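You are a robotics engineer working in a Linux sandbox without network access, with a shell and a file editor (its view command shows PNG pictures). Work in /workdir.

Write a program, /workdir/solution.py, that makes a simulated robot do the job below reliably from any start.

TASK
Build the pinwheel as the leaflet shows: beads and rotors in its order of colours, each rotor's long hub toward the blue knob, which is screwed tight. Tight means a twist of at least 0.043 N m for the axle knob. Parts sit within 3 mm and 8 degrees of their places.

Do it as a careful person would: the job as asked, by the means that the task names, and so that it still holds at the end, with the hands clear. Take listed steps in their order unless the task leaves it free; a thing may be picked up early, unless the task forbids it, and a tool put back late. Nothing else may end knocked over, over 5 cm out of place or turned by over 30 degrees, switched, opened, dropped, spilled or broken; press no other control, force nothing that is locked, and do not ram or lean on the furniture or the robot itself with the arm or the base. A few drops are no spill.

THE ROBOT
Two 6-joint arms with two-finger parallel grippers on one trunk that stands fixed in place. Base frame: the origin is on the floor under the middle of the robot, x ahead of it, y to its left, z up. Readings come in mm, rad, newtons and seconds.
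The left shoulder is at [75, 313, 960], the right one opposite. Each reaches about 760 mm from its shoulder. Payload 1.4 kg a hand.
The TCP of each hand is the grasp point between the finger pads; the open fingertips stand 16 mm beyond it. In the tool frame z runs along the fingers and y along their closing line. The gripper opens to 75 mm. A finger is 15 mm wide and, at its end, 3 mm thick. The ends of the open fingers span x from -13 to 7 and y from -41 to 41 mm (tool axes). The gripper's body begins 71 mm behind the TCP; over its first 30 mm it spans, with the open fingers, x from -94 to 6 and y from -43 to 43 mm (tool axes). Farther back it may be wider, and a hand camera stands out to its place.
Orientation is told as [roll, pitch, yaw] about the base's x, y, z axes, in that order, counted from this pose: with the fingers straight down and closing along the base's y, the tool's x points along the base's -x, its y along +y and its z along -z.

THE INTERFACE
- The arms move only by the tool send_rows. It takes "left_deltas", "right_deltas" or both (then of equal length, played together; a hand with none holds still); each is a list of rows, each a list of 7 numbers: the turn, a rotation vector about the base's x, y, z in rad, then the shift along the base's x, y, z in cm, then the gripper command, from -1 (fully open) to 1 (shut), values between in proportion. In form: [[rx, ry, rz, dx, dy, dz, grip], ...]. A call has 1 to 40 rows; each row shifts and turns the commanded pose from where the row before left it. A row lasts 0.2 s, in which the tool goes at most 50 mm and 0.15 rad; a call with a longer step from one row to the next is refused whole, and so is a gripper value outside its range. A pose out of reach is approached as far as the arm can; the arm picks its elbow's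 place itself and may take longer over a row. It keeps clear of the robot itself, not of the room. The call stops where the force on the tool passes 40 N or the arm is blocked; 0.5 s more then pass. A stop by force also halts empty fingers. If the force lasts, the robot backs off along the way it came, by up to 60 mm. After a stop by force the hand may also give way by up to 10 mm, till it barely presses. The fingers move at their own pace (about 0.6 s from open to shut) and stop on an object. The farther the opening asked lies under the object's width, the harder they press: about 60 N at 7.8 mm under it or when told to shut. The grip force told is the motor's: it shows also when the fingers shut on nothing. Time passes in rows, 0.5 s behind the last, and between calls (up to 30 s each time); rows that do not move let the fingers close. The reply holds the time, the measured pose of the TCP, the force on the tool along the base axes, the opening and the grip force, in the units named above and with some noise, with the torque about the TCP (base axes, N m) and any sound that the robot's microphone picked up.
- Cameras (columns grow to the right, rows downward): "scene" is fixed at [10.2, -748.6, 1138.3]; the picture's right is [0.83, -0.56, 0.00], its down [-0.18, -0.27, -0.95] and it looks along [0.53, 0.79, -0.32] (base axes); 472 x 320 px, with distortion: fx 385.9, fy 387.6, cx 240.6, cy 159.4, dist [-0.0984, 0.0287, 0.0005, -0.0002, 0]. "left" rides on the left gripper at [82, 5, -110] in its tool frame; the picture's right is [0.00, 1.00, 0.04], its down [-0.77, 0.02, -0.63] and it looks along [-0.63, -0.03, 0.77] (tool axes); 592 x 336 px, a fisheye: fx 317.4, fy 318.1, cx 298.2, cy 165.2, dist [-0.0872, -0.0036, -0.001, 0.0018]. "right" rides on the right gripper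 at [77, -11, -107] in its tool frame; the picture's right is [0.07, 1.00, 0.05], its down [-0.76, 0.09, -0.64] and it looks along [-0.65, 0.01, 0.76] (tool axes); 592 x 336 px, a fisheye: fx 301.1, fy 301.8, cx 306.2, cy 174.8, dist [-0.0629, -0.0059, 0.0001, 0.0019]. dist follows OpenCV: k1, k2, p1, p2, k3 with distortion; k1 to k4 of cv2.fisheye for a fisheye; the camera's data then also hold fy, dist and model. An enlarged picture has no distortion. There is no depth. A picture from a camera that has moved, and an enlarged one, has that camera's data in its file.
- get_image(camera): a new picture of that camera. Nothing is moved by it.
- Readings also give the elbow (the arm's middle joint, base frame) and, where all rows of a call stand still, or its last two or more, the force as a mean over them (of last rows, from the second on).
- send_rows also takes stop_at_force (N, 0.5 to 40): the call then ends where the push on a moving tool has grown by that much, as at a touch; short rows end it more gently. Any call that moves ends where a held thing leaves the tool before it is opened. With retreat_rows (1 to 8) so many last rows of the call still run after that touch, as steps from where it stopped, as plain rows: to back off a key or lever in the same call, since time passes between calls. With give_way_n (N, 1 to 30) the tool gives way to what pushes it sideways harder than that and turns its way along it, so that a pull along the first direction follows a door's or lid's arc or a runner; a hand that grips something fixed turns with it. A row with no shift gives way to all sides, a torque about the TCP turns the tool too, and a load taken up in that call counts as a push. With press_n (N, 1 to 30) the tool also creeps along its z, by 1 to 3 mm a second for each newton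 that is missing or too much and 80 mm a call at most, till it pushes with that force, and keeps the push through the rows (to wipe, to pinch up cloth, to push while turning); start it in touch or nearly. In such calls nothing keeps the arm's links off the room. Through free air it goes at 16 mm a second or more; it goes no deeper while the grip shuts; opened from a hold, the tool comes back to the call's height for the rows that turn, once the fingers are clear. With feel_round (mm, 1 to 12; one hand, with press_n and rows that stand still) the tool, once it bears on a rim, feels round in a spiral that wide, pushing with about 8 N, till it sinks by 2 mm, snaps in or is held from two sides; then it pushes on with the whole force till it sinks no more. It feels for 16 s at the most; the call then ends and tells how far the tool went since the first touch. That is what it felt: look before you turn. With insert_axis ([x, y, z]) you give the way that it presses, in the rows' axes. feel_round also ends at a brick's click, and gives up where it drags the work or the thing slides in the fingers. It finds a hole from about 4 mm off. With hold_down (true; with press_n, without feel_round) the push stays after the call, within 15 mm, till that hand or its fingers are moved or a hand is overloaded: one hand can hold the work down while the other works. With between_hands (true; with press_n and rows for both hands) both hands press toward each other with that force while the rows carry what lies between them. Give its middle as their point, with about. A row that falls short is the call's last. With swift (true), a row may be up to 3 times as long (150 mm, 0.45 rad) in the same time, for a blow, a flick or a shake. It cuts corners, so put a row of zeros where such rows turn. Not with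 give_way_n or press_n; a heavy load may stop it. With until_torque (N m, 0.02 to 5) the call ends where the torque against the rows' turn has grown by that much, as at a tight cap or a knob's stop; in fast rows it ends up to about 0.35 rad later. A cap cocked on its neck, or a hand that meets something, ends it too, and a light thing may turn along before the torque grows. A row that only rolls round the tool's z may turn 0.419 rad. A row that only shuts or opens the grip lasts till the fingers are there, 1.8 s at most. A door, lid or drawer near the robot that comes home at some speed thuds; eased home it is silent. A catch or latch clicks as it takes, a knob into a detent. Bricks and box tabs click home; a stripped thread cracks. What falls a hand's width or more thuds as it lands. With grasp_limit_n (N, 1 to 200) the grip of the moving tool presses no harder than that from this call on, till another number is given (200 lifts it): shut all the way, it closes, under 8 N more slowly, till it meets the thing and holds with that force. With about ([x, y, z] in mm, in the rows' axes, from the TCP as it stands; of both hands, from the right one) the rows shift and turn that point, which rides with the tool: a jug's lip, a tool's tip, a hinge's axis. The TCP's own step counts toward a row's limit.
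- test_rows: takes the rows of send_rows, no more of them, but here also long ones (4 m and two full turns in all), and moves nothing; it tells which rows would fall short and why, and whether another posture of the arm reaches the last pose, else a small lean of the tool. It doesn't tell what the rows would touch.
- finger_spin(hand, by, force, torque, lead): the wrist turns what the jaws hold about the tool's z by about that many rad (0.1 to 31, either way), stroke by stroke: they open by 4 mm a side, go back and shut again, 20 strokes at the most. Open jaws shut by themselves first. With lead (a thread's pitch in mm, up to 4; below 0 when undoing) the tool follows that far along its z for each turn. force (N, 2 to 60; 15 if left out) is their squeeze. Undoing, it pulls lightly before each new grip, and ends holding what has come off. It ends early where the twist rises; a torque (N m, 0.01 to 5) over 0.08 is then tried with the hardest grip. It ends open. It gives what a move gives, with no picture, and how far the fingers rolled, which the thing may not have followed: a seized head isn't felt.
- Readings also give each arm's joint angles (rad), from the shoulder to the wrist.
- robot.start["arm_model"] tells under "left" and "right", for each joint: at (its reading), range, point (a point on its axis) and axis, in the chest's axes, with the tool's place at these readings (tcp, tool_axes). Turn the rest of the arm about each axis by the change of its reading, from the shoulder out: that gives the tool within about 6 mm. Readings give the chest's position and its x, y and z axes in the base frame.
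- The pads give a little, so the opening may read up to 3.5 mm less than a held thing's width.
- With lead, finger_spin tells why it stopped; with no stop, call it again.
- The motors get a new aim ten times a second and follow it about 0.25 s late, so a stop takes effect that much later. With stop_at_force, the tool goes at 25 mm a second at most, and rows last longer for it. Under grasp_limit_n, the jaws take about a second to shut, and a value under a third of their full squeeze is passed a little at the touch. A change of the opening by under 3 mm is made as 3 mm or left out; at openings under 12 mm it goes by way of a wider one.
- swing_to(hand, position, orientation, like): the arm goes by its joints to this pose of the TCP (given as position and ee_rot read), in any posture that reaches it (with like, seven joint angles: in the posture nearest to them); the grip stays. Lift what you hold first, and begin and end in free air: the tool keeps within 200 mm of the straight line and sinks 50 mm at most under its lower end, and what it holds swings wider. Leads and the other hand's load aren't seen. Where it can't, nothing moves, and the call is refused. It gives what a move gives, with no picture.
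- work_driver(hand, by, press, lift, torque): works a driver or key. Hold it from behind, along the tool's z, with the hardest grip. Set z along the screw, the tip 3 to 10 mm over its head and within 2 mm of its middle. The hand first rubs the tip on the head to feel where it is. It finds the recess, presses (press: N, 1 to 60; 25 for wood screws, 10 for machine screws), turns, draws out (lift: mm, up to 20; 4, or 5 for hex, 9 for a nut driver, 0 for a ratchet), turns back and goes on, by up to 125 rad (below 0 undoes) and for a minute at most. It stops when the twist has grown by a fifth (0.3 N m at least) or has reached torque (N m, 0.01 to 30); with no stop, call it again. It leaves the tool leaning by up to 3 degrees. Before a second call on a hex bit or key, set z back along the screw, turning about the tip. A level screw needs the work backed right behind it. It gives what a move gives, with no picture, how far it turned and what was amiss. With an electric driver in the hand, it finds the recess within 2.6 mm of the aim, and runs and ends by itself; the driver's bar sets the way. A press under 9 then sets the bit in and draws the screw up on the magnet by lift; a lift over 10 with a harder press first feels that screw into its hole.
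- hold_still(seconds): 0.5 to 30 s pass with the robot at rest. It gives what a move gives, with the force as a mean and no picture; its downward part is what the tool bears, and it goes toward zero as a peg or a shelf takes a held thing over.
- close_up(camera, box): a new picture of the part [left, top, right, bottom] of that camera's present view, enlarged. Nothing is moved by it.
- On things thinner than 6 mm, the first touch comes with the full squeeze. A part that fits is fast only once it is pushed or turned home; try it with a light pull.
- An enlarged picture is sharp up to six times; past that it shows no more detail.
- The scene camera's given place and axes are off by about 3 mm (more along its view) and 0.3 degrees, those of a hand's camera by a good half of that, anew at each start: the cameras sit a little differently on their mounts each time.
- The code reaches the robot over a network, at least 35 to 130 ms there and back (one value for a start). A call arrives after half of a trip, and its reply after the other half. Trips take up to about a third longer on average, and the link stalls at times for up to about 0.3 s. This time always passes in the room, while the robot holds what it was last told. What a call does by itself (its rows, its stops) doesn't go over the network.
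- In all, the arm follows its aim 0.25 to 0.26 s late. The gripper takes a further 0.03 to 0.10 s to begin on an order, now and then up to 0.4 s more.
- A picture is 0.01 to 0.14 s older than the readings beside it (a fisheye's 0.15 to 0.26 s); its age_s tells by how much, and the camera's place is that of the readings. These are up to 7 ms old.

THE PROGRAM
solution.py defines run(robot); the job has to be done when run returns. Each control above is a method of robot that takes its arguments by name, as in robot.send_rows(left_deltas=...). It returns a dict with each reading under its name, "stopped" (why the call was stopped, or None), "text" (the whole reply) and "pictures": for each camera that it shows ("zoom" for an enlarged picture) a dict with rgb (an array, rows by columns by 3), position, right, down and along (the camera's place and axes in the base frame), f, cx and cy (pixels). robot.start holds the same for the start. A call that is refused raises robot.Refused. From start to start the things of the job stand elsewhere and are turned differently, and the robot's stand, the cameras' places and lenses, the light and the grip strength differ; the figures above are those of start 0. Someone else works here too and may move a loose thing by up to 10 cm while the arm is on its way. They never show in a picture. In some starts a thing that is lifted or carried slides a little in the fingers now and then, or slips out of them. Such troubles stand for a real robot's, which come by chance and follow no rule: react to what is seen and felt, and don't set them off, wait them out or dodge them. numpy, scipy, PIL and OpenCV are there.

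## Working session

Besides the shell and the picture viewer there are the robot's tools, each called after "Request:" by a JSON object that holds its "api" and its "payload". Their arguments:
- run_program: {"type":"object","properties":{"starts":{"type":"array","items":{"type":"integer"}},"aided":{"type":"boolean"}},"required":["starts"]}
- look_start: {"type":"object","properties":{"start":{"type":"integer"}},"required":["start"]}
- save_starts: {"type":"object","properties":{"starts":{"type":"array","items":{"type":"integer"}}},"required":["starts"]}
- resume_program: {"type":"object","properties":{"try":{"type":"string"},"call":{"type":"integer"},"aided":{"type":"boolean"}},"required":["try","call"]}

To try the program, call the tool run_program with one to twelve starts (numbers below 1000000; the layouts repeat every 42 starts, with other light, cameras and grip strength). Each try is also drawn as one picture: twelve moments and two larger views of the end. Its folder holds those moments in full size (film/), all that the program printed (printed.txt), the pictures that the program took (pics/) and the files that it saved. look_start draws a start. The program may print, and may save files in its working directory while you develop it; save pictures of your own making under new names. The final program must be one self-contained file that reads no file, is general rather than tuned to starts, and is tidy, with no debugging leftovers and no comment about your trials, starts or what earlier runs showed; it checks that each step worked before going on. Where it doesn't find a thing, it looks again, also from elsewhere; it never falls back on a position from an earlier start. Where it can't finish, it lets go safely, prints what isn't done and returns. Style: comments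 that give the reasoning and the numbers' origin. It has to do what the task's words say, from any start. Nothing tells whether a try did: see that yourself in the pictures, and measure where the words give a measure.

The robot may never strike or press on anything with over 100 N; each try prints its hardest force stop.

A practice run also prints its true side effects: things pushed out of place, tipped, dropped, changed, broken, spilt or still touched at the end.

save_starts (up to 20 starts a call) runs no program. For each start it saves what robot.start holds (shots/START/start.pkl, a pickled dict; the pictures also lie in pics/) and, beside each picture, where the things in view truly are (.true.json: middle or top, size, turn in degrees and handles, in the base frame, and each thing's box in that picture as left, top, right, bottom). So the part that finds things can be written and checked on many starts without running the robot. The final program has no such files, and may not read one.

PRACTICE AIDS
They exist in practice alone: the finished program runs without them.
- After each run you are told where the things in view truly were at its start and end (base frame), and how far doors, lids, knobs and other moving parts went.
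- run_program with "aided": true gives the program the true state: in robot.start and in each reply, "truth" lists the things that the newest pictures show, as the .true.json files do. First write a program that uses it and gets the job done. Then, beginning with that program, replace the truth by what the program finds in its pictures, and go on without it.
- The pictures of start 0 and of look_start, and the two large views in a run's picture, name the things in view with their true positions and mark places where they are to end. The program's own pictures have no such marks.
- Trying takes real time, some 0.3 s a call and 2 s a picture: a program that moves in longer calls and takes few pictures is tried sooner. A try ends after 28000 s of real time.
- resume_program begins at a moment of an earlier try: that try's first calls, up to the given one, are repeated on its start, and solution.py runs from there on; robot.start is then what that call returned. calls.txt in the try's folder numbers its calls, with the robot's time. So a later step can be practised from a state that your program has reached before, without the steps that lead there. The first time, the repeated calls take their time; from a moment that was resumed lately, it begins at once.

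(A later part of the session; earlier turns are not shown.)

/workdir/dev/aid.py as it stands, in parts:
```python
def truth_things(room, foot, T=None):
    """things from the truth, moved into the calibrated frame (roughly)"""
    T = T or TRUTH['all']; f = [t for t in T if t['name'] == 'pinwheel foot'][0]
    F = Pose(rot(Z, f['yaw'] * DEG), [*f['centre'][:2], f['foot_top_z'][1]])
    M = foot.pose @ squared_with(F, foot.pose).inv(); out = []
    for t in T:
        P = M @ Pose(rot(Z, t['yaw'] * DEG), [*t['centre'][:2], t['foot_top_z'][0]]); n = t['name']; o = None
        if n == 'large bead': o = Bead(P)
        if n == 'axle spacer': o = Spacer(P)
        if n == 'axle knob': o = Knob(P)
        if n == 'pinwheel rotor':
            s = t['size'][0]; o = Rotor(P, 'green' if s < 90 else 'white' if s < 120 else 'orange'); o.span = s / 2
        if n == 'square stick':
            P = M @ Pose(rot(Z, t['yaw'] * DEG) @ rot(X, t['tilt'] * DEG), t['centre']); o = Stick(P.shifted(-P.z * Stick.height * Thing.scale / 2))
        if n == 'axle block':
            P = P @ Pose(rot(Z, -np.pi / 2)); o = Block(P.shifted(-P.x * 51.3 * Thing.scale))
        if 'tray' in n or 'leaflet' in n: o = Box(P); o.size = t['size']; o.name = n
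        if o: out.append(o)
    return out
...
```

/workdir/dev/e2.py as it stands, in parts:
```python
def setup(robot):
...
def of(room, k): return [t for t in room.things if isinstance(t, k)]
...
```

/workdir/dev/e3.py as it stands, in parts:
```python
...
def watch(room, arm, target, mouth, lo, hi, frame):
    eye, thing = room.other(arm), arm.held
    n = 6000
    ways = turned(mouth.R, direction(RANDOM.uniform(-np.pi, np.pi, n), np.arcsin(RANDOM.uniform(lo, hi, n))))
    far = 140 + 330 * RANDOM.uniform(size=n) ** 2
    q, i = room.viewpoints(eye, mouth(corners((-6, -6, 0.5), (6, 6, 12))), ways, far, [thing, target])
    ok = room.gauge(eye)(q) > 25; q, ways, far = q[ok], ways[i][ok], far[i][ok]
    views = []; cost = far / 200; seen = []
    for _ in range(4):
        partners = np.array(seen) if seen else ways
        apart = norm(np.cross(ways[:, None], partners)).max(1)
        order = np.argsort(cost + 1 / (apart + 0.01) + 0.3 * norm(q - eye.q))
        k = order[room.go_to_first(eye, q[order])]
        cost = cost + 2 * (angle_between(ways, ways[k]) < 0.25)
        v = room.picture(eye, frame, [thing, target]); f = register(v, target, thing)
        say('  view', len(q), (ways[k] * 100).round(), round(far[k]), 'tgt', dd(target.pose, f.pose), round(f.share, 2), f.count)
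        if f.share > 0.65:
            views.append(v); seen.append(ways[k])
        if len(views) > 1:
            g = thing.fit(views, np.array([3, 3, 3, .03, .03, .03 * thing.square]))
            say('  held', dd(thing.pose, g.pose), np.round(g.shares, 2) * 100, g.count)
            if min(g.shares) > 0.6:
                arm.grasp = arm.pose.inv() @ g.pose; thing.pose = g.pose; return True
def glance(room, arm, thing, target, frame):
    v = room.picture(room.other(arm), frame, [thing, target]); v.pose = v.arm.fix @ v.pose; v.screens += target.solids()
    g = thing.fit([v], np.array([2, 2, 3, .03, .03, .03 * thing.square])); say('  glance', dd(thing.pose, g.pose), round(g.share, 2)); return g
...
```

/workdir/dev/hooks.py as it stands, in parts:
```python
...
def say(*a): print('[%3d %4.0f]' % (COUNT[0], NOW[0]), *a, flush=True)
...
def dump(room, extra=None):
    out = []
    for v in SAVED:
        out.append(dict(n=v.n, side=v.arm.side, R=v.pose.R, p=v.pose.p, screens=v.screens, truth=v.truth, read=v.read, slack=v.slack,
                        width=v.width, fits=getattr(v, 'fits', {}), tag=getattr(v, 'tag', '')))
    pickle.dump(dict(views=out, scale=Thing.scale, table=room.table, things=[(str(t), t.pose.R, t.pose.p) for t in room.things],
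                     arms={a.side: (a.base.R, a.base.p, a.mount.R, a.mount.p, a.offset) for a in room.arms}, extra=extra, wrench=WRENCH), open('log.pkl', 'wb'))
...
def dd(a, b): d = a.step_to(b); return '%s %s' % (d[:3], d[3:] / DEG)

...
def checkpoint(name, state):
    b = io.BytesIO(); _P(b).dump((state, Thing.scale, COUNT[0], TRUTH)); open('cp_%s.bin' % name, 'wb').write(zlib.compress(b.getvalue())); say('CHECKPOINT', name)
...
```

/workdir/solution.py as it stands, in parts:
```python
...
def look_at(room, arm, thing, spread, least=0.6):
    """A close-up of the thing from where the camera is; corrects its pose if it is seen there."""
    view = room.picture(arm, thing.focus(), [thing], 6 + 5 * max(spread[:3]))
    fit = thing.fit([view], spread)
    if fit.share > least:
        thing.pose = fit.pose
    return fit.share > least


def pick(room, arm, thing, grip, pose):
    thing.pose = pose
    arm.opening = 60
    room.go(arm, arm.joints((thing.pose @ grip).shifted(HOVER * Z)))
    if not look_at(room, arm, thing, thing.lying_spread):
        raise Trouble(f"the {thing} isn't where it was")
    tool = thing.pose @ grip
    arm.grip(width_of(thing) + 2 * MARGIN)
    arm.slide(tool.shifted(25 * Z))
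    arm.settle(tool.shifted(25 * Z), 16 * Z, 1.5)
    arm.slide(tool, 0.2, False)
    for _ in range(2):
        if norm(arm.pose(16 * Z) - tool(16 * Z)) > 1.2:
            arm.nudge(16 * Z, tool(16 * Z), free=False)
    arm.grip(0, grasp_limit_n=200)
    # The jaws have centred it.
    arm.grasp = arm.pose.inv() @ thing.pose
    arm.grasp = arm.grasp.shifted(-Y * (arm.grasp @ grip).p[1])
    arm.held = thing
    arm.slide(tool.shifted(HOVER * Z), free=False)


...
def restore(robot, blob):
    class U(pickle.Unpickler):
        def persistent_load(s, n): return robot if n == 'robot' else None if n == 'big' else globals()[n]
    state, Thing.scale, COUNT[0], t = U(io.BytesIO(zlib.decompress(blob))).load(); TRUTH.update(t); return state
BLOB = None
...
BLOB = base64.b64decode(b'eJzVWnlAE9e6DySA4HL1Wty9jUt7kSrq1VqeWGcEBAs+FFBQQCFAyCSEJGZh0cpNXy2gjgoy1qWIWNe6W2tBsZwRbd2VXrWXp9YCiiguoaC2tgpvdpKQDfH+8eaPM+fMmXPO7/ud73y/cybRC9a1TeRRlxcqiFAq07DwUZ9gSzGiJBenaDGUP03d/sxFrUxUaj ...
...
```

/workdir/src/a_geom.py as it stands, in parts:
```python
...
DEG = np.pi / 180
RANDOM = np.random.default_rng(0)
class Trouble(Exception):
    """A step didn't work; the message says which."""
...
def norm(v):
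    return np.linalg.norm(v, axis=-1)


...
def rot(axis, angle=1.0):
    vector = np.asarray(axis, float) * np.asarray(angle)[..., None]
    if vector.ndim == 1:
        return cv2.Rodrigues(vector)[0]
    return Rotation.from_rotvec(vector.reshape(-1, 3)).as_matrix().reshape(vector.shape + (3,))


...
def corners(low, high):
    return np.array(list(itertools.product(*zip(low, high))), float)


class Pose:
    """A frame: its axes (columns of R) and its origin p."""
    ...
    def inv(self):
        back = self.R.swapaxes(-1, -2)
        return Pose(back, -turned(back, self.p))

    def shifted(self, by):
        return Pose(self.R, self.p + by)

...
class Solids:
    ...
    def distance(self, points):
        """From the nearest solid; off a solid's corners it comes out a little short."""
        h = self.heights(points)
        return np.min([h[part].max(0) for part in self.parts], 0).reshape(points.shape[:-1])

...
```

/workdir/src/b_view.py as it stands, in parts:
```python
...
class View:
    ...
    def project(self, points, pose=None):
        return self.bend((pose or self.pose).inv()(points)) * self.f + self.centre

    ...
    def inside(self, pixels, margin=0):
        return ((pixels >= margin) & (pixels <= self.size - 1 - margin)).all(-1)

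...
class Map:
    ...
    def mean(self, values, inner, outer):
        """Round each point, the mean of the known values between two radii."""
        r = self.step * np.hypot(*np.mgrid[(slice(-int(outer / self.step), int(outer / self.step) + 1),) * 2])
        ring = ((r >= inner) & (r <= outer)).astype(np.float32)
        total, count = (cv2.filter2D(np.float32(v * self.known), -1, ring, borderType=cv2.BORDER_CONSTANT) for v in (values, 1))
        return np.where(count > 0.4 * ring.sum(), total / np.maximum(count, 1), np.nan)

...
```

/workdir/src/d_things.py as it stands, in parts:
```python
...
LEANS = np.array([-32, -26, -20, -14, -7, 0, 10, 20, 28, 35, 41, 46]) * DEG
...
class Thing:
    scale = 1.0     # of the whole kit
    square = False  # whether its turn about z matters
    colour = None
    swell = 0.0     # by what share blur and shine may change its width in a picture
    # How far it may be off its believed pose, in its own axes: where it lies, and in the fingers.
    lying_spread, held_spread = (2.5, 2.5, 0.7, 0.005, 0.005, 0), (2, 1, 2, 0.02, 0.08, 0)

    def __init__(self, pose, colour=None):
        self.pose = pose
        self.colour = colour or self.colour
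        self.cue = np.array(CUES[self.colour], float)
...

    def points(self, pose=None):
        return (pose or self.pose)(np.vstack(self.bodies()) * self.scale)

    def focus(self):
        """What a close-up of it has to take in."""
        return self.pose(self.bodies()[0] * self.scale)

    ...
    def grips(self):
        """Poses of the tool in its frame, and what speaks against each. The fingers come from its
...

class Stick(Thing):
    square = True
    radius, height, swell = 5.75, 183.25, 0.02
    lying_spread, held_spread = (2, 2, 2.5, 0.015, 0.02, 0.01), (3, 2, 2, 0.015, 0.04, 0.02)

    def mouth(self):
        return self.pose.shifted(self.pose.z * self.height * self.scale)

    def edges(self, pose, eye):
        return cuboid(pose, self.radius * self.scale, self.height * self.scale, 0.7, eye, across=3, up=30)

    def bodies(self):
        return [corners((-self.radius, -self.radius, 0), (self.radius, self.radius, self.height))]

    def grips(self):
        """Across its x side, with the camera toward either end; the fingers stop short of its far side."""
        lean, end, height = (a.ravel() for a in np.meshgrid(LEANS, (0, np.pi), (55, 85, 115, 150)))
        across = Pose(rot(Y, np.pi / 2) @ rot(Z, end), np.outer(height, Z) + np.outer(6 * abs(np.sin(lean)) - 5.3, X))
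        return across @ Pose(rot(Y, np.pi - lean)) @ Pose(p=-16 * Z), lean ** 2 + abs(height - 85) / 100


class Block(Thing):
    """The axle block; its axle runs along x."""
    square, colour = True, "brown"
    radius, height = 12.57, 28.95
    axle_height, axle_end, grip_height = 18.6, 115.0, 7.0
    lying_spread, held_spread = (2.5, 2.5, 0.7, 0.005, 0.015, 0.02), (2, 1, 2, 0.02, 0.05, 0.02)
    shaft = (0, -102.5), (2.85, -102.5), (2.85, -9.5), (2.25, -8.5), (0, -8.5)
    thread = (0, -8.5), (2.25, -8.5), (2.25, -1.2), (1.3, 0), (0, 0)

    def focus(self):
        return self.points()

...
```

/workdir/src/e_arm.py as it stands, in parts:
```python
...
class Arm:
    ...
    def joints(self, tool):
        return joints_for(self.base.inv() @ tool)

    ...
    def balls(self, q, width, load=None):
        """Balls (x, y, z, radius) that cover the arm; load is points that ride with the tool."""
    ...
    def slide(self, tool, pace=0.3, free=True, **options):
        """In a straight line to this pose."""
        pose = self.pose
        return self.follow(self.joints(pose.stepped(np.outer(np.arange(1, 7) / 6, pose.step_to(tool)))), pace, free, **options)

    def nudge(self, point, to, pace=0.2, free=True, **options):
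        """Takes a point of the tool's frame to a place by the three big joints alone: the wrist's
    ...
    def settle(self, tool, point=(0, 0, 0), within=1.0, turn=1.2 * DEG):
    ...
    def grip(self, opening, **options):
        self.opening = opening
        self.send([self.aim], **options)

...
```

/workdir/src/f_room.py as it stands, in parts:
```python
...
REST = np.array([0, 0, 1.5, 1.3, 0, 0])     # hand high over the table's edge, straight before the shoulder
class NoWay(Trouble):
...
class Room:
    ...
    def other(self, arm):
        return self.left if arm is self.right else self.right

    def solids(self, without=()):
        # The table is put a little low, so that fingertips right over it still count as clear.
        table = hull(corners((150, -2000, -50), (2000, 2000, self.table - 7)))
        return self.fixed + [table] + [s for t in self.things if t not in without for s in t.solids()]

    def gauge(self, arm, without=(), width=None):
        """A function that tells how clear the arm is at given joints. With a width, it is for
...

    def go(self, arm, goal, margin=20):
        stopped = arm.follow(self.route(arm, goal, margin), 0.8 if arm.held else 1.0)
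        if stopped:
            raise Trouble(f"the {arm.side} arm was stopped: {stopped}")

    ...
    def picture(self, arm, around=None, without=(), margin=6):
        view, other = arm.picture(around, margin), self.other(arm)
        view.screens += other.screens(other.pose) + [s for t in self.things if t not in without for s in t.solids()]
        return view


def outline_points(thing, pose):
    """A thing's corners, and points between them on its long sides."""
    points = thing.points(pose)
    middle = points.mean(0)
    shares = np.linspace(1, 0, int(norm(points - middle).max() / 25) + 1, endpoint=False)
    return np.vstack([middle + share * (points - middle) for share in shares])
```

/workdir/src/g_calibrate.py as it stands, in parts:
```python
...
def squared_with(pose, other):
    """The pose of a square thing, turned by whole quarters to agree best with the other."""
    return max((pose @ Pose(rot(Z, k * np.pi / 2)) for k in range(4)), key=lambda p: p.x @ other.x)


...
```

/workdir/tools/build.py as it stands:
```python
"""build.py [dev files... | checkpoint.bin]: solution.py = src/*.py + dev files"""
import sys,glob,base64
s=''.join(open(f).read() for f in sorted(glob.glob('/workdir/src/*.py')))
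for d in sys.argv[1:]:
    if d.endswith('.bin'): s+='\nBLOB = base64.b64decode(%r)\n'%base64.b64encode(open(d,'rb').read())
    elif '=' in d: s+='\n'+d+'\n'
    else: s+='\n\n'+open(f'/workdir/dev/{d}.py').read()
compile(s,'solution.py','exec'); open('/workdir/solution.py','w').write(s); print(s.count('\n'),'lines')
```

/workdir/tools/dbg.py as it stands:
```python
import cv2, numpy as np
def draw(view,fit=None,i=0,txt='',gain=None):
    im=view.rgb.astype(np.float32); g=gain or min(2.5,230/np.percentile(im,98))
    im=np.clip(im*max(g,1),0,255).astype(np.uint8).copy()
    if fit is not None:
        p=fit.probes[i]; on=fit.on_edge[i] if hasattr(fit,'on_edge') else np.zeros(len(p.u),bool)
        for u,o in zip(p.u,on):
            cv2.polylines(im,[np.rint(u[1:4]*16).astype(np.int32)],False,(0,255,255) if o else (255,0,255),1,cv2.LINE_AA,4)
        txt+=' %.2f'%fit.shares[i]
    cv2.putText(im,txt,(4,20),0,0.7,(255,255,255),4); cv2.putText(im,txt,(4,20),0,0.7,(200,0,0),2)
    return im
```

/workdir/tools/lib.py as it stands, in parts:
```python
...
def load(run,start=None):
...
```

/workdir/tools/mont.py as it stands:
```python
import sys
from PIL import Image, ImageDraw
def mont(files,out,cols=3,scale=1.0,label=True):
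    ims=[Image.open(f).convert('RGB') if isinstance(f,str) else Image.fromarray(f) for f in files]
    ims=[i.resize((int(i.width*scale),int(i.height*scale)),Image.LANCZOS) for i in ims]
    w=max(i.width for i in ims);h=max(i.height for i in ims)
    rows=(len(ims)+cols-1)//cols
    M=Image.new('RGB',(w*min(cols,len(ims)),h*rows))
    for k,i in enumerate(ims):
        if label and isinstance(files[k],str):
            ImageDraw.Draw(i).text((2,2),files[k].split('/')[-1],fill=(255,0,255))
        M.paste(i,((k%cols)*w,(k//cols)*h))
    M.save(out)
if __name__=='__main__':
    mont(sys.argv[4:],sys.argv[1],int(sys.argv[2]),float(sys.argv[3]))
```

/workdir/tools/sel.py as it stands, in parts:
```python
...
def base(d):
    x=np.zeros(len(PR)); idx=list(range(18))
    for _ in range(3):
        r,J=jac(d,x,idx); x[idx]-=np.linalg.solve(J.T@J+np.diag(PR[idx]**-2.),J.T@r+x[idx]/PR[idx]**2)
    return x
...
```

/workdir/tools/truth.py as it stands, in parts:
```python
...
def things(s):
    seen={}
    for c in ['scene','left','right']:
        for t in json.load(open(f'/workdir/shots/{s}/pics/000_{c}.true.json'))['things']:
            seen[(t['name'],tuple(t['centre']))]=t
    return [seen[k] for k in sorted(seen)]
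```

```bash
cd /workdir && cat > /tmp/t3.py <<'E'
import pickle,numpy as np,sys
L=pickle.load(open('/workdir/runs/019_start1/log.pkl','rb'))
np.set_printoptions(precision=1,suppress=True,linewidth=200)
prev={}
for n,s,st,aim,read,w in L['wrench']:
    if s in prev and (108<n<126 or 171<n<185 or 148<n<156): print(n,s[0],'daim',((aim-prev[s][0])*1000)[:4],'dread',((read-prev[s][1])*1000)[:4],'lag',((aim-read)*1000)[:4]) if s=='left' else 0
    prev[s]=aim,read
E
python3 /tmp/t3.py; ls runs/019_start1/film; python3 -c "
from PIL import Image
im=Image.open('runs/019_start1/film.png'); print(im.size); w,h=im.size; im.crop((0,int(h*0.58),w,h)).save('v/a.png')"
```

```text
109 l daim [-4.3 10.2  0.6 14.7] dread [-5.2  1.8  9.1  0.1] lag [-0.2  9.2 -6.1  1.3]
110 l daim [ 2.8 -2.3 -5.6 -0.4] dread [  3.9   5.8 -15.   -1.8] lag [-1.2  1.1  3.3  2.7]
111 l daim [ -1.3 -11.1   8.7  -0.8] dread [-2.5 -6.7 14.7  2. ] lag [-0.  -3.3 -2.7 -0.1]
112 l daim [ 0.9  8.2 -6.7  1. ] dread [ 0.9 -0.3  2.9 -0.6] lag [  0.1   5.2 -12.3   1.5]
113 l daim [ 0.3 -0.2 -1.8 -0.5] dread [ 0.2  0.9 -1.7  0.8] lag [  0.2   4.1 -12.4   0.2]
114 l daim [ 0.2 -0.2 -2.4  0.6] dread [ 1.7 -0.1 -8.   0. ] lag [-1.3  4.  -6.8  0.8]
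119 l daim [-6.4 22.3 -6.   0.9] dread [-6.9 19.8 -8.6 -1.2] lag [-0.8  6.5 -4.1  2.9]
120 l daim [  1.6 -10.4   6.2  -1.2] dread [ 1.4 -3.1  2.6 -1.5] lag [-0.6 -0.8 -0.5  3.1]
121 l daim [ 0.2  3.2  2.1 -1. ] dread [ 2.7  2.3 -1.3  3. ] lag [-3.1  0.1  2.9 -0.9]
122 l daim [-1.4  0.7 -1.1  2.1] dread [-2.5 -1.3  9.3 -1. ] lag [-2.   2.2 -7.6  2.2]
123 l daim [  7.1 -22.9  28.1 -43.1] dread [  7.4 -16.6  18.5 -23.3] lag [ -2.3  -4.2   2.  -17.5]
124 l daim [ 0.6 12.6 -6.3 17.6] dread [-0.1  3.9 -3.8 -5.1] lag [-1.6  4.6 -0.5  5.2]
125 l daim [-0.6 15.   7.5 -2.7] dread [-0.2 11.2 12.6  0.2] lag [-2.1  8.4 -5.6  2.2]
149 l daim [  3.5  30.  -10.3   0.7] dread [ 3.6 20.4 -6.7 -1.9] lag [1.6 2.9 2.9 0.8]
150 l daim [  0.5 -12.2   6.1  -1.8] dread [ 2.2 -2.8  2.1 -1.3] lag [-0.  -6.5  7.   0.3]
151 l daim [-3.4  1.2  1.6 -0.8] dread [-2.2 -0.7  6.4  1.3] lag [-1.3 -4.7  2.2 -1.8]
152 l daim [ 0.4  3.4 -6.3  0.6] dread [ 0.4 -0.5  0.8  1.7] lag [-1.2 -0.7 -4.9 -2.9]
153 l daim [-0.2  4.3 -3.2  1.1] dread [-0.2  0.5 -2.4 -1.1] lag [-1.2  3.1 -5.7 -0.6]
154 l daim [-0.3 -2.6 -0.6 -0.6] dread [-0.9  1.1 -5.7  0.6] lag [-0.6 -0.6 -0.6 -1.9]
155 l daim [-1.  21.5  0.2  1.4] dread [-0.4 15.5  2.9 -4.4] lag [-1.2  5.4 -3.2  3.9]
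172 l daim [ 5.9  7.7 -0.4 15.2] dread [ 3.5  0.4 12.6 -5.1] lag [ 1.8  2.4 -6.6  1.7]
173 l daim [  0.7 -10.6  -1.7  -4. ] dread [ 1.7 -1.8 -9.1  1.9] lag [ 0.8 -6.4  0.8 -4.2]
178 l daim [  2.8  33.4 -11.5   2.2] dread [ 2.6 13.8 -0.5 -0.4] lag [  0.9  13.1 -10.2  -1.6]
179 l daim [ 0.5  2.3 -2.  -0.8] dread [ 0.5  4.2  0.6 -1.8] lag [  0.9  11.2 -12.8  -0.5]
180 l daim [ 0.1  0.2 -0.8 -1.4] dread [ 0.  -0.6  0.9 -0.3] lag [  1.   11.9 -14.5  -1.7]
181 l daim [ 0.2  0.9 -1.9 -0.2] dread [ 0.3  0.3 -4.   0.8] lag [  0.8  12.5 -12.4  -2.7]
182 l daim [-0.3  1.3 -1.7  0.7] dread [-0.   7.2 -7.9  0.7] lag [ 0.5  6.6 -6.1 -2.6]
183 l daim [  0.  -12.    4.6   0.5] dread [-0.  -1.6 -8.9  0.5] lag [ 0.6 -3.8  7.4 -2.6]
184 l daim [-1.2 27.1  1.8  1.6] dread [-0.8  9.8 21.1 -3.9] lag [  0.2  13.5 -11.9   2.8]
00_143s.png
01_163s.png
02_175s.png
03_196s.png
04_223s.png
05_254s.png
06_268s.png
07_301s.png
08_335s.png
09_378s.png
10_403s.png
11_443s.png
(1280, 1000)
```

View /workdir/v/a.png

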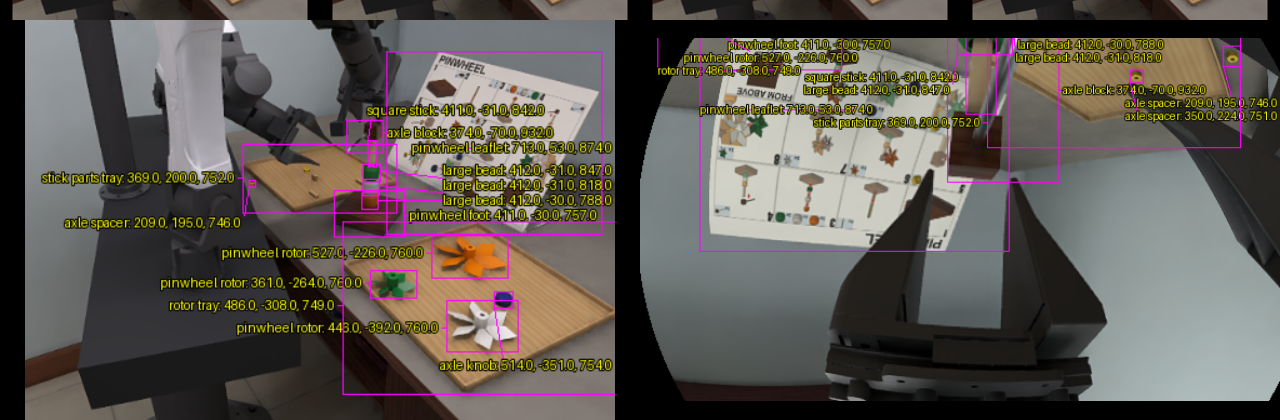

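```bash
cd /workdir && cat > src/h_handle.py <<'E'


# ---------------------------------------------------------------- picking and putting

HOVER = 45      # height from which a thing is looked at last and taken; over all that lies round it
MARGIN = 5.5    # between each open finger and the thing


def strain(room, arm, thing, grips, places):
    """For each grip and each column of places, how hard it is for the arm to hold the thing at all
    of that column: near the end of a joint's range, stretched out or close to something.
    Infinite where it can't."""
    clearance = room.gauge(arm, [thing], thing.width + 2 * MARGIN)
    q = arm.joints(places[:, None] @ grips[:, None])
    leeway = arm.leeway(q).min(0)
    cost = np.where(leeway > 0.06, 0.08 / np.abs(leeway) + 3 * np.clip(1.1 - q[..., 2].min(0), 0, 1), np.inf)
    for at in q:
        fine = np.isfinite(cost)
        if fine.any():
            gap = clearance(at[fine])
            cost[fine] += np.where(gap > 0.5, 4 / np.abs(gap), np.inf)
    return cost


def along(poses, way, distances):
    """A row of the poses for each distance."""
    return poses[None].shifted(np.reshape(distances, (-1, 1, 1)) * way)


class Choice:
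    """Per arm and grip, the easiest column of the places: its strain and its first pose."""

    def __init__(self, room, thing, places):
        self.grips, dislike = thing.grips()
        cost = np.array([strain(room, arm, thing, self.grips, places) for arm in room.arms])
        self.cost, self.poses = cost.min(2) + dislike / 2, places[0, cost.argmin(2)]

    @classmethod
    def lying(cls, room, thing, pose):
        return cls(room, thing, along(thing.alike(pose), Z, [0, HOVER]))

    def to(self, other):
        return (self.cost + other.cost).min()


def free_spots(room, thing, count=24):
    """Poses, well apart, in which the thing could lie with room round it."""
    n = 1500
    places = np.c_[RANDOM.uniform(215, 520, n), RANDOM.uniform(-400, 400, n), np.zeros(n)]
    places[:, 2] = room.floor(places)
    poses = Pose(rot(Z, RANDOM.uniform(-np.pi, np.pi, n)), places) @ thing.resting()
    points = outline_points(thing, poses)
    points[..., 2] = room.table + 12    # a level at which rims and rests are met
    gap = Solids([s for t in room.things if t is not thing for s in t.solids()] + room.fixed).distance(points).min(1)
    poses = poses[gap > min(25, np.percentile(gap, 98))]
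    chosen = [0]
    while len(chosen) < count:
        chosen.append(norm(poses.p[:, None] - poses.p[chosen]).min(1).argmax())
    return [poses[i] for i in set(chosen)]


def look_at(room, arm, thing, spread, least=0.6):
    """A close-up of the thing from where the camera is; corrects its pose if it is seen there."""
    view = room.picture(arm, thing.focus(), [thing], 6 + 5 * max(spread[:3]))
    fit = thing.fit([view], spread)
    if fit.share > least:
        thing.pose = fit.pose
    return fit.share > least


def pick(room, thing, here, there):
    """Takes the thing in the way that suits both choices best. Gives the arm, and the pose there."""
    best = np.unravel_index((here.cost + there.cost).argmin(), here.cost.shape)
    arm, grip, thing.pose = room.arms[best[0]], here.grips[best[1]], here.poses[best]
    room.go(room.other(arm), REST)
    arm.opening = 60
    room.go(arm, arm.joints((thing.pose @ grip).shifted(HOVER * Z)))
    if not look_at(room, arm, thing, thing.lying_spread):
        raise Trouble(f"the {thing} isn't where it was")
    tool = thing.pose @ grip
    arm.grip(thing.width + 2 * MARGIN)
    arm.slide(tool.shifted(25 * Z))
    arm.settle(tool.shifted(25 * Z), 16 * Z, 1.5)
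    arm.slide(tool, 0.2, False)
    for _ in range(2):
        if norm(arm.pose(16 * Z) - tool(16 * Z)) > 1.2:
            arm.nudge(16 * Z, tool(16 * Z), free=False)
    arm.grip(0, grasp_limit_n=thing.squeeze)
    # The jaws have centred it.
    arm.grasp = arm.pose.inv() @ thing.pose
    arm.grasp = arm.grasp.shifted(-Y * (arm.grasp @ grip).p[1])
    arm.held = thing
    arm.slide(tool.shifted(HOVER * Z), free=False)
    return arm, there.poses[best]


def let_go(arm, way):
    arm.grip(arm.held.width + 2 * MARGIN)
    arm.held = None
    arm.slide(arm.pose.shifted(way), 0.4, False)


def put(room, arm, pose):
    thing, tool = arm.held, pose @ arm.grasp.inv()
    room.go(arm, arm.joints(tool.shifted(HOVER * Z)))
    arm.slide(tool, 0.2, False)
    let_go(arm, HOVER * Z)
    thing.pose = pose


def fetch(room, thing, places):
    """Gives the arm that holds the thing in a grip with which it can take it to the places. Where
    no grip suits both ends well, the thing is first moved to a spot from which one does."""
    here, there = Choice.lying(room, thing, thing.pose), Choice(room, thing, places)
    detour = 2.5    # as much strain as the extra handling is worth
    if here.to(there) > here.cost.min() + there.cost.min() + detour:
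        spots = [Choice.lying(room, thing, pose) for pose in free_spots(room, thing)]
        spot = min(spots, key=lambda s: here.to(s) + s.to(there))
        if spot.to(there) + here.to(spot) - here.cost.min() < here.to(there):
            put(room, *pick(room, thing, here, spot))
            here = spot
    if not np.isfinite(here.to(there)):
        raise NoWay(f"no grip suits the {thing}")
    return pick(room, thing, here, there)[0]
E
python3 - <<'E'
s=open('/workdir/src/d_things.py').read()
s=s.replace('''    def points(self, pose=None):''','''    width = property(lambda self: 2 * self.radius * self.scale)

    def spins(self):
        """The turns about its z after which it fits its place as before."""
        return Pose(rot(Z, np.arange(self.sides) * 2 * np.pi / self.sides))

    def alike(self, pose):
        """The poses that mean the same as this one where it lies."""
        return pose @ self.spins()

    def resting(self):
        """Its pose when it lies ready on the origin."""
        return Pose()

    def points(self, pose=None):''',1)
s=s.replace("    square = False  # whether its turn about z matters\n","    sides = 36      # as good as round\n    squeeze = 30    # N\n")
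s=s.replace('''class Stick(Thing):
    square = True
''','''class Stick(Thing):
    sides, squeeze = 4, 60
''')
s=s.replace('''    """The axle block; its axle runs along x."""
    square, colour = True, "brown"''','''    """The axle block; its axle runs along x."""
    sides, squeeze, colour = 1, 60, "brown"''')
s=s.replace('''    square, colour = True, "brown"''','''    sides, colour = 4, "brown"''')
s=s.replace('''    def mouth(self):
        return self.pose.shifted(''','''    def alike(self, pose):
        """With its x side up, and either end as its bottom."""
        pose = (pose @ self.spins())[(pose @ self.spins()).x[:, 2].argmax()]
        return pose @ Pose(rot(X, [0, np.pi]), [0 * Z, self.height * self.scale * Z])

    def resting(self):
        return Pose(rot(Y, -np.pi / 2), np.array([self.height / 2, 0, self.radius]) * self.scale)

    def mouth(self):
        return self.pose.shifted(''')
open('/workdir/src/d_things.py','w').write(s)
s=open('/workdir/src/f_room.py').read()
a=s.index("def outline_points")
s=s[:a]+'''def outline_points(thing, pose):
    """A thing's corners, and points between them on its long sides."""
    points = thing.points(Pose())
    middle = points.mean(0)
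    shares = np.linspace(1, 0, int(norm(points - middle).max() / 25) + 1, endpoint=False)
    return pose(np.vstack([middle + share * (points - middle) for share in shares]))
'''
s=s.replace('''    def solids(self, without=()):''','''    def floor(self, points):
        """The height of the table or tray under the points."""
        trays = [t for t in self.things if isinstance(t, Tray)]
        return self.table + Tray.floor * np.any([tray.holds(points) for tray in trays], 0)

    def solids(self, without=()):''')
s=s.replace('''    def go(self, arm, goal, margin=20):
''','''    def go(self, arm, goal, margin=20):
        if np.abs(goal - arm.q).max() < 0.03:
            return
''')
open('/workdir/src/f_room.py','w').write(s)
open('/workdir/src/d_things.py','a').write('''

class Tray(Thing):
    """Its origin is on the table. It isn't part of the kit, and has its own size."""
    scale, floor, wall = 1.0, 5.0, 7.0

    def __init__(self, pose, radius, height):
        super().__init__(pose)
        self.radius, self.height = radius, height

    def holds(self, points):
        return np.abs(self.pose.inv()(points)[..., :2]).max(-1) < self.radius

    def bodies(self):
        rim = corners((self.radius - self.wall, -self.radius, 0), (self.radius, self.radius, self.height))
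        return [rim @ rot(Z, k * np.pi / 2) for k in range(4)]
''')
s=open('/workdir/dev/aid.py').read()
s=s.replace("        if 'tray' in n or 'leaflet' in n:","        if 'tray' in n: o = Tray(P, t['size'][0] / 2, t['size'][2])\n        if 'leaflet' in n:")
open('/workdir/dev/aid.py','w').write(s)
s=open('/workdir/dev/e3.py').read()
s=s.replace("thing.square","(thing.sides < 5)")
open('/workdir/dev/e3.py','w').write(s)
E
cat > dev/e6.py <<'E'
def tr(*names): return [(t['name'][-5:], t['centre'], t['yaw'], t['tilt']) for t in TRUTH['now'] if any(n in t['name'] for n in names) and t['centre'][2] > 0]
def offer(room, arm, host, places, lo, hi, frame):
    thing, mouth = arm.held, host.mouth()
    cost = strain(room, arm, thing, arm.grasp.inv()[None], places)[0]; goal = Pose(places.R[0, cost.argmin()], mouth.p)
    T = lambda h: goal.shifted(h * goal.z) @ arm.grasp.inv()
    room.go(arm, arm.joints(T(25))); arm.slide(T(8)); arm.settle(T(8), arm.grasp.p, 1.5); say('over', (arm.q / DEG).round(), dd(goal, thing.pose))
    for _ in range(3):
        watch(room, arm, host, mouth, lo, hi, frame)
        arm.settle(T(2.5), arm.grasp.p, 0.6); say('at', dd(Pose(), goal.inv() @ thing.pose))
        if isinstance(thing, Knob): return goal, T
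        arm.nudge(arm.grasp.p, goal.p - 4.5 * goal.z, free=False); say('in', dd(Pose(), goal.inv() @ thing.pose))
        g = glance(room, arm, thing, host, frame); say(tr('foot', 'block'))
        if (goal.inv() @ g.pose).p[2] < -1.2: return goal, T
        arm.nudge(arm.grasp.p, goal.p + 8 * goal.z, free=False)
    raise Trouble('no entry')
_pick = pick
def pick(*a):
    r = _pick(*a); arm = r[0]; g = arm.grasp.inv(); say('picked', arm.held, arm.side, g.p, g.z, 'w', arm.width, round(arm.held.width, 1)); return r
def run(robot):
    room = None
    try:
        robot, room, foot = setup(robot); stick = of(room, Stick)[0]; block = of(room, Block)[0]
        room.things = [Tray(t.pose, t.size[0] / 2, t.size[2]) if isinstance(t, Box) and 'tray' in t.name else t for t in room.things]
        block.pose = squared_with(stick.mouth(), block.pose).shifted(-18 * Thing.scale * Z)
        mouth = block.mouth(); frame = mouth(corners((-18, -18, -45), (18, 18, 35))); depth = 102.4
        R = {r.colour: r for r in of(room, Rotor)}; S = of(room, Spacer)
        for thing in (S[0], R['orange'], R['white'], R['green'], S[1]):
            places = along(mouth @ thing.spins(), mouth.z, [25, -min(depth, 45)])
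            arm = fetch(room, thing, places)
            goal, T = offer(room, arm, block, places, -.8, -.35, frame)
            hs = np.linspace(-5, -depth * Thing.scale + 1, 30); q = arm.joints(T(0).shifted(np.outer(hs, goal.z)))
            ok = np.cumprod((room.gauge(arm, room.things[2:], thing.width + 11)(q) > 1) & (arm.leeway(q) > .03)).sum()
            room.go(room.other(arm), REST)
            ok = min(ok, np.cumprod(room.gauge(arm, of(room, Turned), thing.width + 11)(q) > 1).sum())
            arm.slide(T(hs[ok - 1]), .2, False); say('pushed', hs[ok - 1], hs[-1], dd(Pose(), goal.inv() @ thing.pose))
            let_go(arm, (20 - hs[ok - 1]) * goal.z); depth -= thing.height
            room.picture(arm); say(tr('foot', 'block'))
            checkpoint('a%d' % depth, room)
    except Exception: traceback.print_exc()
    if room: dump(room)
E
python3 tools/build.py hooks aid e2 e3 e6 runs/019_start1/cp_block.bin 'Arm.load=np.zeros(6)'
```

```text
1556 lines
```

Request:
{"api": "resume_program", "payload": {"try": "019_start1", "call": 234, "aided": true}}

```text
start 1: the program ran to its end; ended at 443 s after 0 calls; force stops 0; side effects: the hand isn't clear of pinwheel head; picture: runs/020_start1/film.png
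truly, at the start (base frame, mm): pinwheel foot middle [411.0, -30.0, 757.0], turned -44.0 degrees; square stick middle [382.0, 133.0, 757.0], turned 93.0 degrees; axle block middle [382.0, 176.0, 762.0], turned -76.0 degrees; pinwheel rotor middle [527.0, -226.0, 760.0], turned 8.0 degrees; large bead middle [407.0, 261.0, 761.0], turned -143.0 degrees; pinwheel rotor middle [446.0, -392.0, 760.0], turned -55.0 degrees; large bead middle [283.0, 374.0, 756.0], turned 47.0 degrees; pinwheel rotor middle [361.0, -264.0, 760.0], turned -94.0 degrees; large bead middle [277.0, 292.0, 761.0], turned 120.0 degrees; axle spacer middle [209.0, 195.0, 746.0], turned 92.0 degrees; axle spacer middle [350.0, 224.0, 751.0], turned 178.0 degrees; axle knob middle [514.0, -351.0, 754.0], turned -178.0 degrees; stick parts tray middle [369.0, 200.0, 752.0], turned -76.0 degrees; rotor tray middle [486.0, -308.0, 749.0], turned -79.0 degrees; pinwheel leaflet middle [713.0, 53.0, 874.0], turned -73.0 degrees
truly, at the end (base frame, mm): pinwheel foot middle [411.0, -30.0, 757.0], turned -44.0 degrees; square stick middle [411.0, -31.0, 842.0], turned 46.0 degrees; axle block middle [374.0, -70.0, 932.0], turned -44.0 degrees; pinwheel rotor middle [527.0, -226.0, 760.0], turned 8.0 degrees; large bead middle [412.0, -30.0, 788.0], turned -114.0 degrees; pinwheel rotor middle [446.0, -392.0, 760.0], turned -55.0 degrees; large bead middle [412.0, -31.0, 818.0], turned -103.0 degrees; pinwheel rotor middle [361.0, -264.0, 760.0], turned -94.0 degrees; large bead middle [412.0, -31.0, 847.0], turned 158.0 degrees; axle spacer middle [209.0, 195.0, 746.0], turned 92.0 degrees; axle spacer middle [350.0, 224.0, 751.0], turned 178.0 degrees; axle knob middle [514.0, -351.0, 754.0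], turned -178.0 degrees; stick parts tray middle [369.0, 200.0, 752.0], turned -76.0 degrees; rotor tray middle [486.0, -308.0, 749.0], turned -79.0 degrees; pinwheel leaflet middle [713.0, 53.0, 874.0], turned -73.0 degrees
Traceback (most recent call last):
  File "solution.py", line 1541, in run
    arm = fetch(room, thing, places)
  File "solution.py", line 1266, in fetch
    raise NoWay(f"no grip suits the {thing}")
<run_path>.NoWay: no grip suits the yellow spacer
```

```bash
cd /workdir && head -c -2400 runs/020_start1/printed.txt | grep -v press
```

```text
(no output)
```

```bash
cd /workdir && cat > /tmp/t4.py <<'E'
import os; os.chdir('/tmp')
exec(open('/workdir/solution.py').read())
room=restore(None,BLOB); stick = of(room, Stick)[0]; block = of(room, Block)[0]
room.things = [Tray(t.pose, t.size[0] / 2, t.size[2]) if isinstance(t, Box) and 'tray' in t.name else t for t in room.things]
block.pose = squared_with(stick.mouth(), block.pose).shifted(-18 * Thing.scale * Z); mouth=block.mouth()
for thing in of(room,(Spacer,Rotor,Knob)):
    t=time.time()
    here=Choice.lying(room,thing,thing.pose); print(thing); print(here.cost)
    for d in (8,45):
        there=Choice(room,thing,along(mouth @ thing.spins(), mouth.z, [25, -d])); print(d,there.cost[0],there.cost[1])
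print(time.time()-t, [p.p for p in free_spots(room,thing)][:5])
E
python3 /tmp/t4.py
```

```text
orange rotor
[[inf inf inf inf inf inf inf inf inf inf inf inf]
 [0.8 0.6 0.5 0.5 0.5 0.5 0.5 0.5 0.4 0.5 0.6 0.8]]
8 [inf inf inf inf inf inf inf inf inf inf inf inf] [0.9 0.9 1.1 inf inf inf inf inf inf inf inf inf]
45 [inf inf inf inf inf inf inf inf inf inf inf inf] [0.9 0.9 1.1 inf inf inf inf inf inf inf inf inf]
white rotor
[[inf inf inf inf inf inf inf inf inf inf inf inf]
 [0.7 0.5 0.5 0.5 0.4 0.4 0.4 0.4 0.4 0.5 0.6 0.7]]
8 [inf inf inf inf inf inf inf inf inf inf inf inf] [0.9 0.9 1.1 inf inf inf inf inf inf inf inf inf]
45 [inf inf inf inf inf inf inf inf inf inf inf inf] [0.9 0.9 1.1 inf inf inf inf inf inf inf inf inf]
green rotor
[[inf inf inf inf inf inf inf inf inf 2.7 1.6 1. ]
 [0.8 0.6 0.6 0.5 0.4 0.3 0.4 0.4 0.6 0.7 0.7 0.8]]
8 [inf inf inf inf inf inf inf inf inf inf inf inf] [0.9 0.9 1.1 inf inf inf inf inf inf inf inf inf]
45 [inf inf inf inf inf inf inf inf inf inf inf inf] [0.9 0.9 1.1 inf inf inf inf inf inf inf inf inf]
yellow spacer
[[inf inf inf inf inf inf inf inf inf inf inf inf]
 [inf inf inf inf inf inf inf inf inf inf inf inf]]
8 [inf inf inf inf inf inf inf inf inf inf inf inf] [0.9 1.  1.1 3.  inf inf inf inf inf inf inf inf]
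45 [inf inf inf inf inf inf inf inf inf inf inf inf] [0.9 1.  1.2 3.1 inf inf inf inf inf inf inf inf]
yellow spacer
[[0.7 0.6 0.5 0.5 0.5 0.5 0.5 0.5 0.6 0.7 0.7 0.8]
 [inf inf inf inf inf inf inf inf 2.2 0.9 0.9 1.3]]
8 [inf inf inf inf inf inf inf inf inf inf inf inf] [0.9 1.  1.1 3.  inf inf inf inf inf inf inf inf]
45 [inf inf inf inf inf inf inf inf inf inf inf inf] [0.9 1.  1.2 3.1 inf inf inf inf inf inf inf inf]
blue knob
[[inf inf inf inf inf inf inf inf inf inf inf inf]
 [inf 3.2 2.  1.6 1.3 0.9 0.6 0.6 0.6 0.7 0.8 2.2]]
8 [inf inf inf inf inf inf inf inf inf inf inf inf] [0.8 0.8 1.  3.2 inf inf inf inf inf inf inf inf]
45 [inf inf inf inf inf inf inf inf inf inf inf inf] [0.8 0.8 1.  3.3 inf inf inf inf inf inf inf inf]
0.04314470291137695 [array([297.3, 125.1, 749.4]), array([ 373.3, -127.3,  744.4]), array([ 219.5, -137.6,  744.4]), array([220.4,   0.7, 744.4]), array([450.3, 169.7, 749.4])]
```

```bash
cd /workdir && cat >> /tmp/t4.py <<'E'
print('----')
thing=of(room,Spacer)[0]; arm=room.left; grips,_=thing.grips(); print(thing.pose.p, arm.base.p)
for h in (0,45):
    q=arm.joints(thing.alike(thing.pose.shifted(h*Z))[None] @ grips[:,None]); lee=arm.leeway(q); gap=room.gauge(arm,[thing],thing.width+11)(q.reshape(-1,6)).reshape(lee.shape)
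    for i in range(12):
        k=np.where(lee[i]>0.06,gap[i],-99).argmax(); b,r=arm.balls(q[i,k],26); d=Solids(room.solids([thing])).distance(b)-r
        print(h,round(LEANS[i]/DEG),(q[i,k]/DEG).round(),round(lee[i,k],2),round(gap[i,k],1),b[d.argmin()],r[d.argmin()])
E
python3 /tmp/t4.py | sed -n '/----/,$p'
```

```text
----
[199.5 194.8 744.9] [ 70.5 300.  917.9]
0 -32 [-61.  39. 126.  45.  13.  24.] 0.83 -3.7 [166.3 134.3 824.3] 22.0
0 -26 [-60.  34. 131.  39.  11.  26.] 0.77 -4.1 [165.9 142.2 829.7] 22.0
0 -20 [-55.  30. 134.  36.   7.  23.] 0.72 -2.7 [227.2 162.8 770.2] 8.0
0 -14 [-53.  24. 139.  30.   5.  25.] 0.63 -2.3 [216.9 197.2 766.4] 5.0
0 -7 [-51.  18. 145.  24.   2.  28.] 0.52 -2.4 [216.5 198.9 765.9] 5.0
0 0 [-48.  13. 151.  18.  -1.  30.] 0.42 -3.0 [167.  175.1 842.1] 22.0
0 10 [-42.   5. 159.   9.  -6.  26.] 0.28 -5.5 [162.5 292.7 863. ] 20.0
0 20 [-35.  -1. 165.   5. -17.  52.] 0.17 -7.4 [162.6 213.  842.4] 22.0
0 28 [-26.  -3. 169.   1. -25.  59.] 0.11 -8.0 [162.  225.4 839.3] 22.0
0 35 [-18.  13. 153.  28. -33. 114.] 0.09 -4.9 [165.1 209.  871.7] 22.0
0 41 [-11.  15. 155.  26. -39. 112.] 0.13 -5.5 [220.3 197.  763. ] 5.0
0 46 [ -4.  11. 165.  10. -46.  96.] 0.18 -5.8 [218.4 205.  762.1] 5.0
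45 -32 [-48.  35. 119.  59.   4.   9.] 0.58 26.4 [213.5 200.1 793.3] 2.0
45 -26 [-48.  29. 124.  54.   4.  10.] 0.67 26.4 [213.7 199.8 793.3] 2.0
45 -20 [-43.  24. 128.  49.   1.   5.] 0.75 25.2 [191.2 207.8 939.4] 18.0
45 -14 [-43.  18. 133.  44.   0.   6.] 0.73 21.6 [181.2 218.7 936.6] 18.0
45 -7 [-42.  11. 139.  38.  -0.   6.] 0.62 16.3 [169.8 231.  931.3] 18.0
45 0 [-42.   3. 146.  32.  -1.   7.] 0.51 6.5 [145.4 258.8 923.5] 20.0
45 10 [-42.  -8. 154.  26.  -6.  26.] 0.36 -5.5 [162.5 292.7 908. ] 20.0
45 20 [-34. -15. 160.  24. -17.  52.] 0.27 -7.4 [162.6 213.  887.4] 22.0
45 28 [-25. -11. 158.  31. -29.  83.] 0.3 -4.7 [157.9 182.5 914.3] 22.0
45 35 [-18.   2. 150.  44. -33. 114.] 0.09 -2.3 [165.1 209.  916.7] 22.0
45 41 [-11.   2. 152.  42. -39. 112.] 0.12 -1.1 [168.9 214.1 917.3] 22.0
45 46 [ -5.   2. 155.  38. -45. 109.] 0.19 -0.8 [169.2 218.6 916.7] 22.0
```

```bash
cd /workdir && cat > /tmp/t5.py <<'E'
exec(open('/workdir/tools/lib.py').read())
ims=[]
for r in ('011_start1',):
    room,V,L=load(r)
    for v in V:
        if v.tag=='survey':
            im=v.rgb.copy()
            for z in (897,800,room.table):
                u=v.project(np.linspace((148,-490,z),(148,490,z),60)); 
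                for p in u: cv2.circle(im,tuple(int(a) for a in p),1,(255,0,255),-1)
            ims.append(im)
mont(ims,'/workdir/v/a.png',2,1.2)
E
python3 /tmp/t5.py
```

```text
(no output)
```

View /workdir/v/a.png

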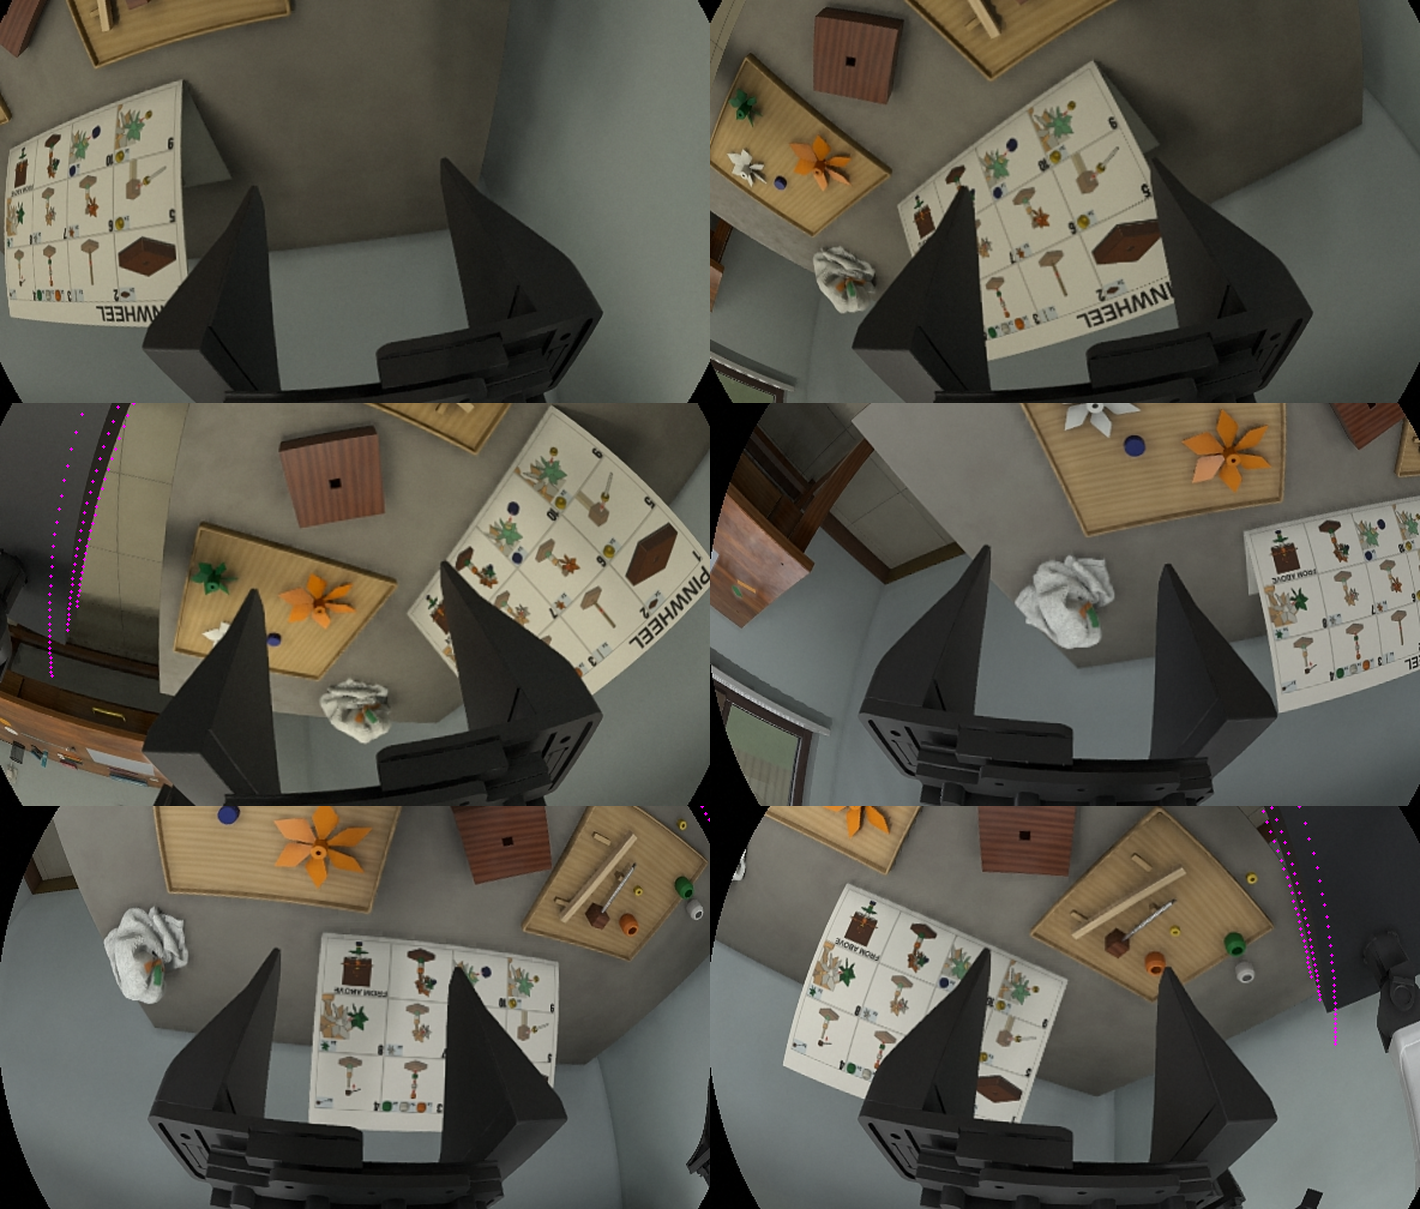

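```bash
cd /workdir && cat > /tmp/t5.py <<'E'
exec(open('/workdir/tools/lib.py').read())
ims=[]
for r in ('011_start1','011_start3','011_start6'):
    room,V,L=load(r)
    for v in V:
        if v.lens=='fisheye' and v.n>50:
            u=v.project(np.linspace((148,-490,897),(148,490,897),60))
            if v.inside(u).sum()<15: continue
            im=cv2.resize((255*(v.rgb/255.)**0.45).astype(np.uint8),None,fx=2,fy=2)
            for z,c in ((897,(255,0,255)),(860,(0,255,255)),(780,(255,255,0))):
                for p in v.project(np.linspace((148,-490,z),(148,490,z),25)): cv2.circle(im,tuple(int(2*a+.5) for a in p),2,c,-1)
            x=int(np.clip(2*u[v.inside(u)][:,0].mean()-175,0,1184-350)); ims.append(im[:,x:x+350]); print(r,v.n,v.pose.p)
mont(ims[:4],'/workdir/v/a.png',4,1)
E
python3 /tmp/t5.py
```

```text
011_start1 63 [ 252.93  123.36 1144.12]
011_start1 70 [ 233.08 -127.68 1140.48]
011_start1 130 [416.06 114.53 985.47]
011_start1 133 [316.92 160.48 861.3 ]
011_start3 63 [ 234.53  128.68 1143.57]
011_start3 70 [ 246.61 -129.78 1142.21]
011_start3 132 [464.24 174.73 971.  ]
011_start3 135 [312.04 167.45 859.47]
011_start6 57 [ 261.94  127.09 1138.84]
011_start6 64 [ 231.12 -119.71 1141.18]
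011_start6 126 [423.2  137.73 965.1 ]
011_start6 129 [342.72 160.35 851.88]
```

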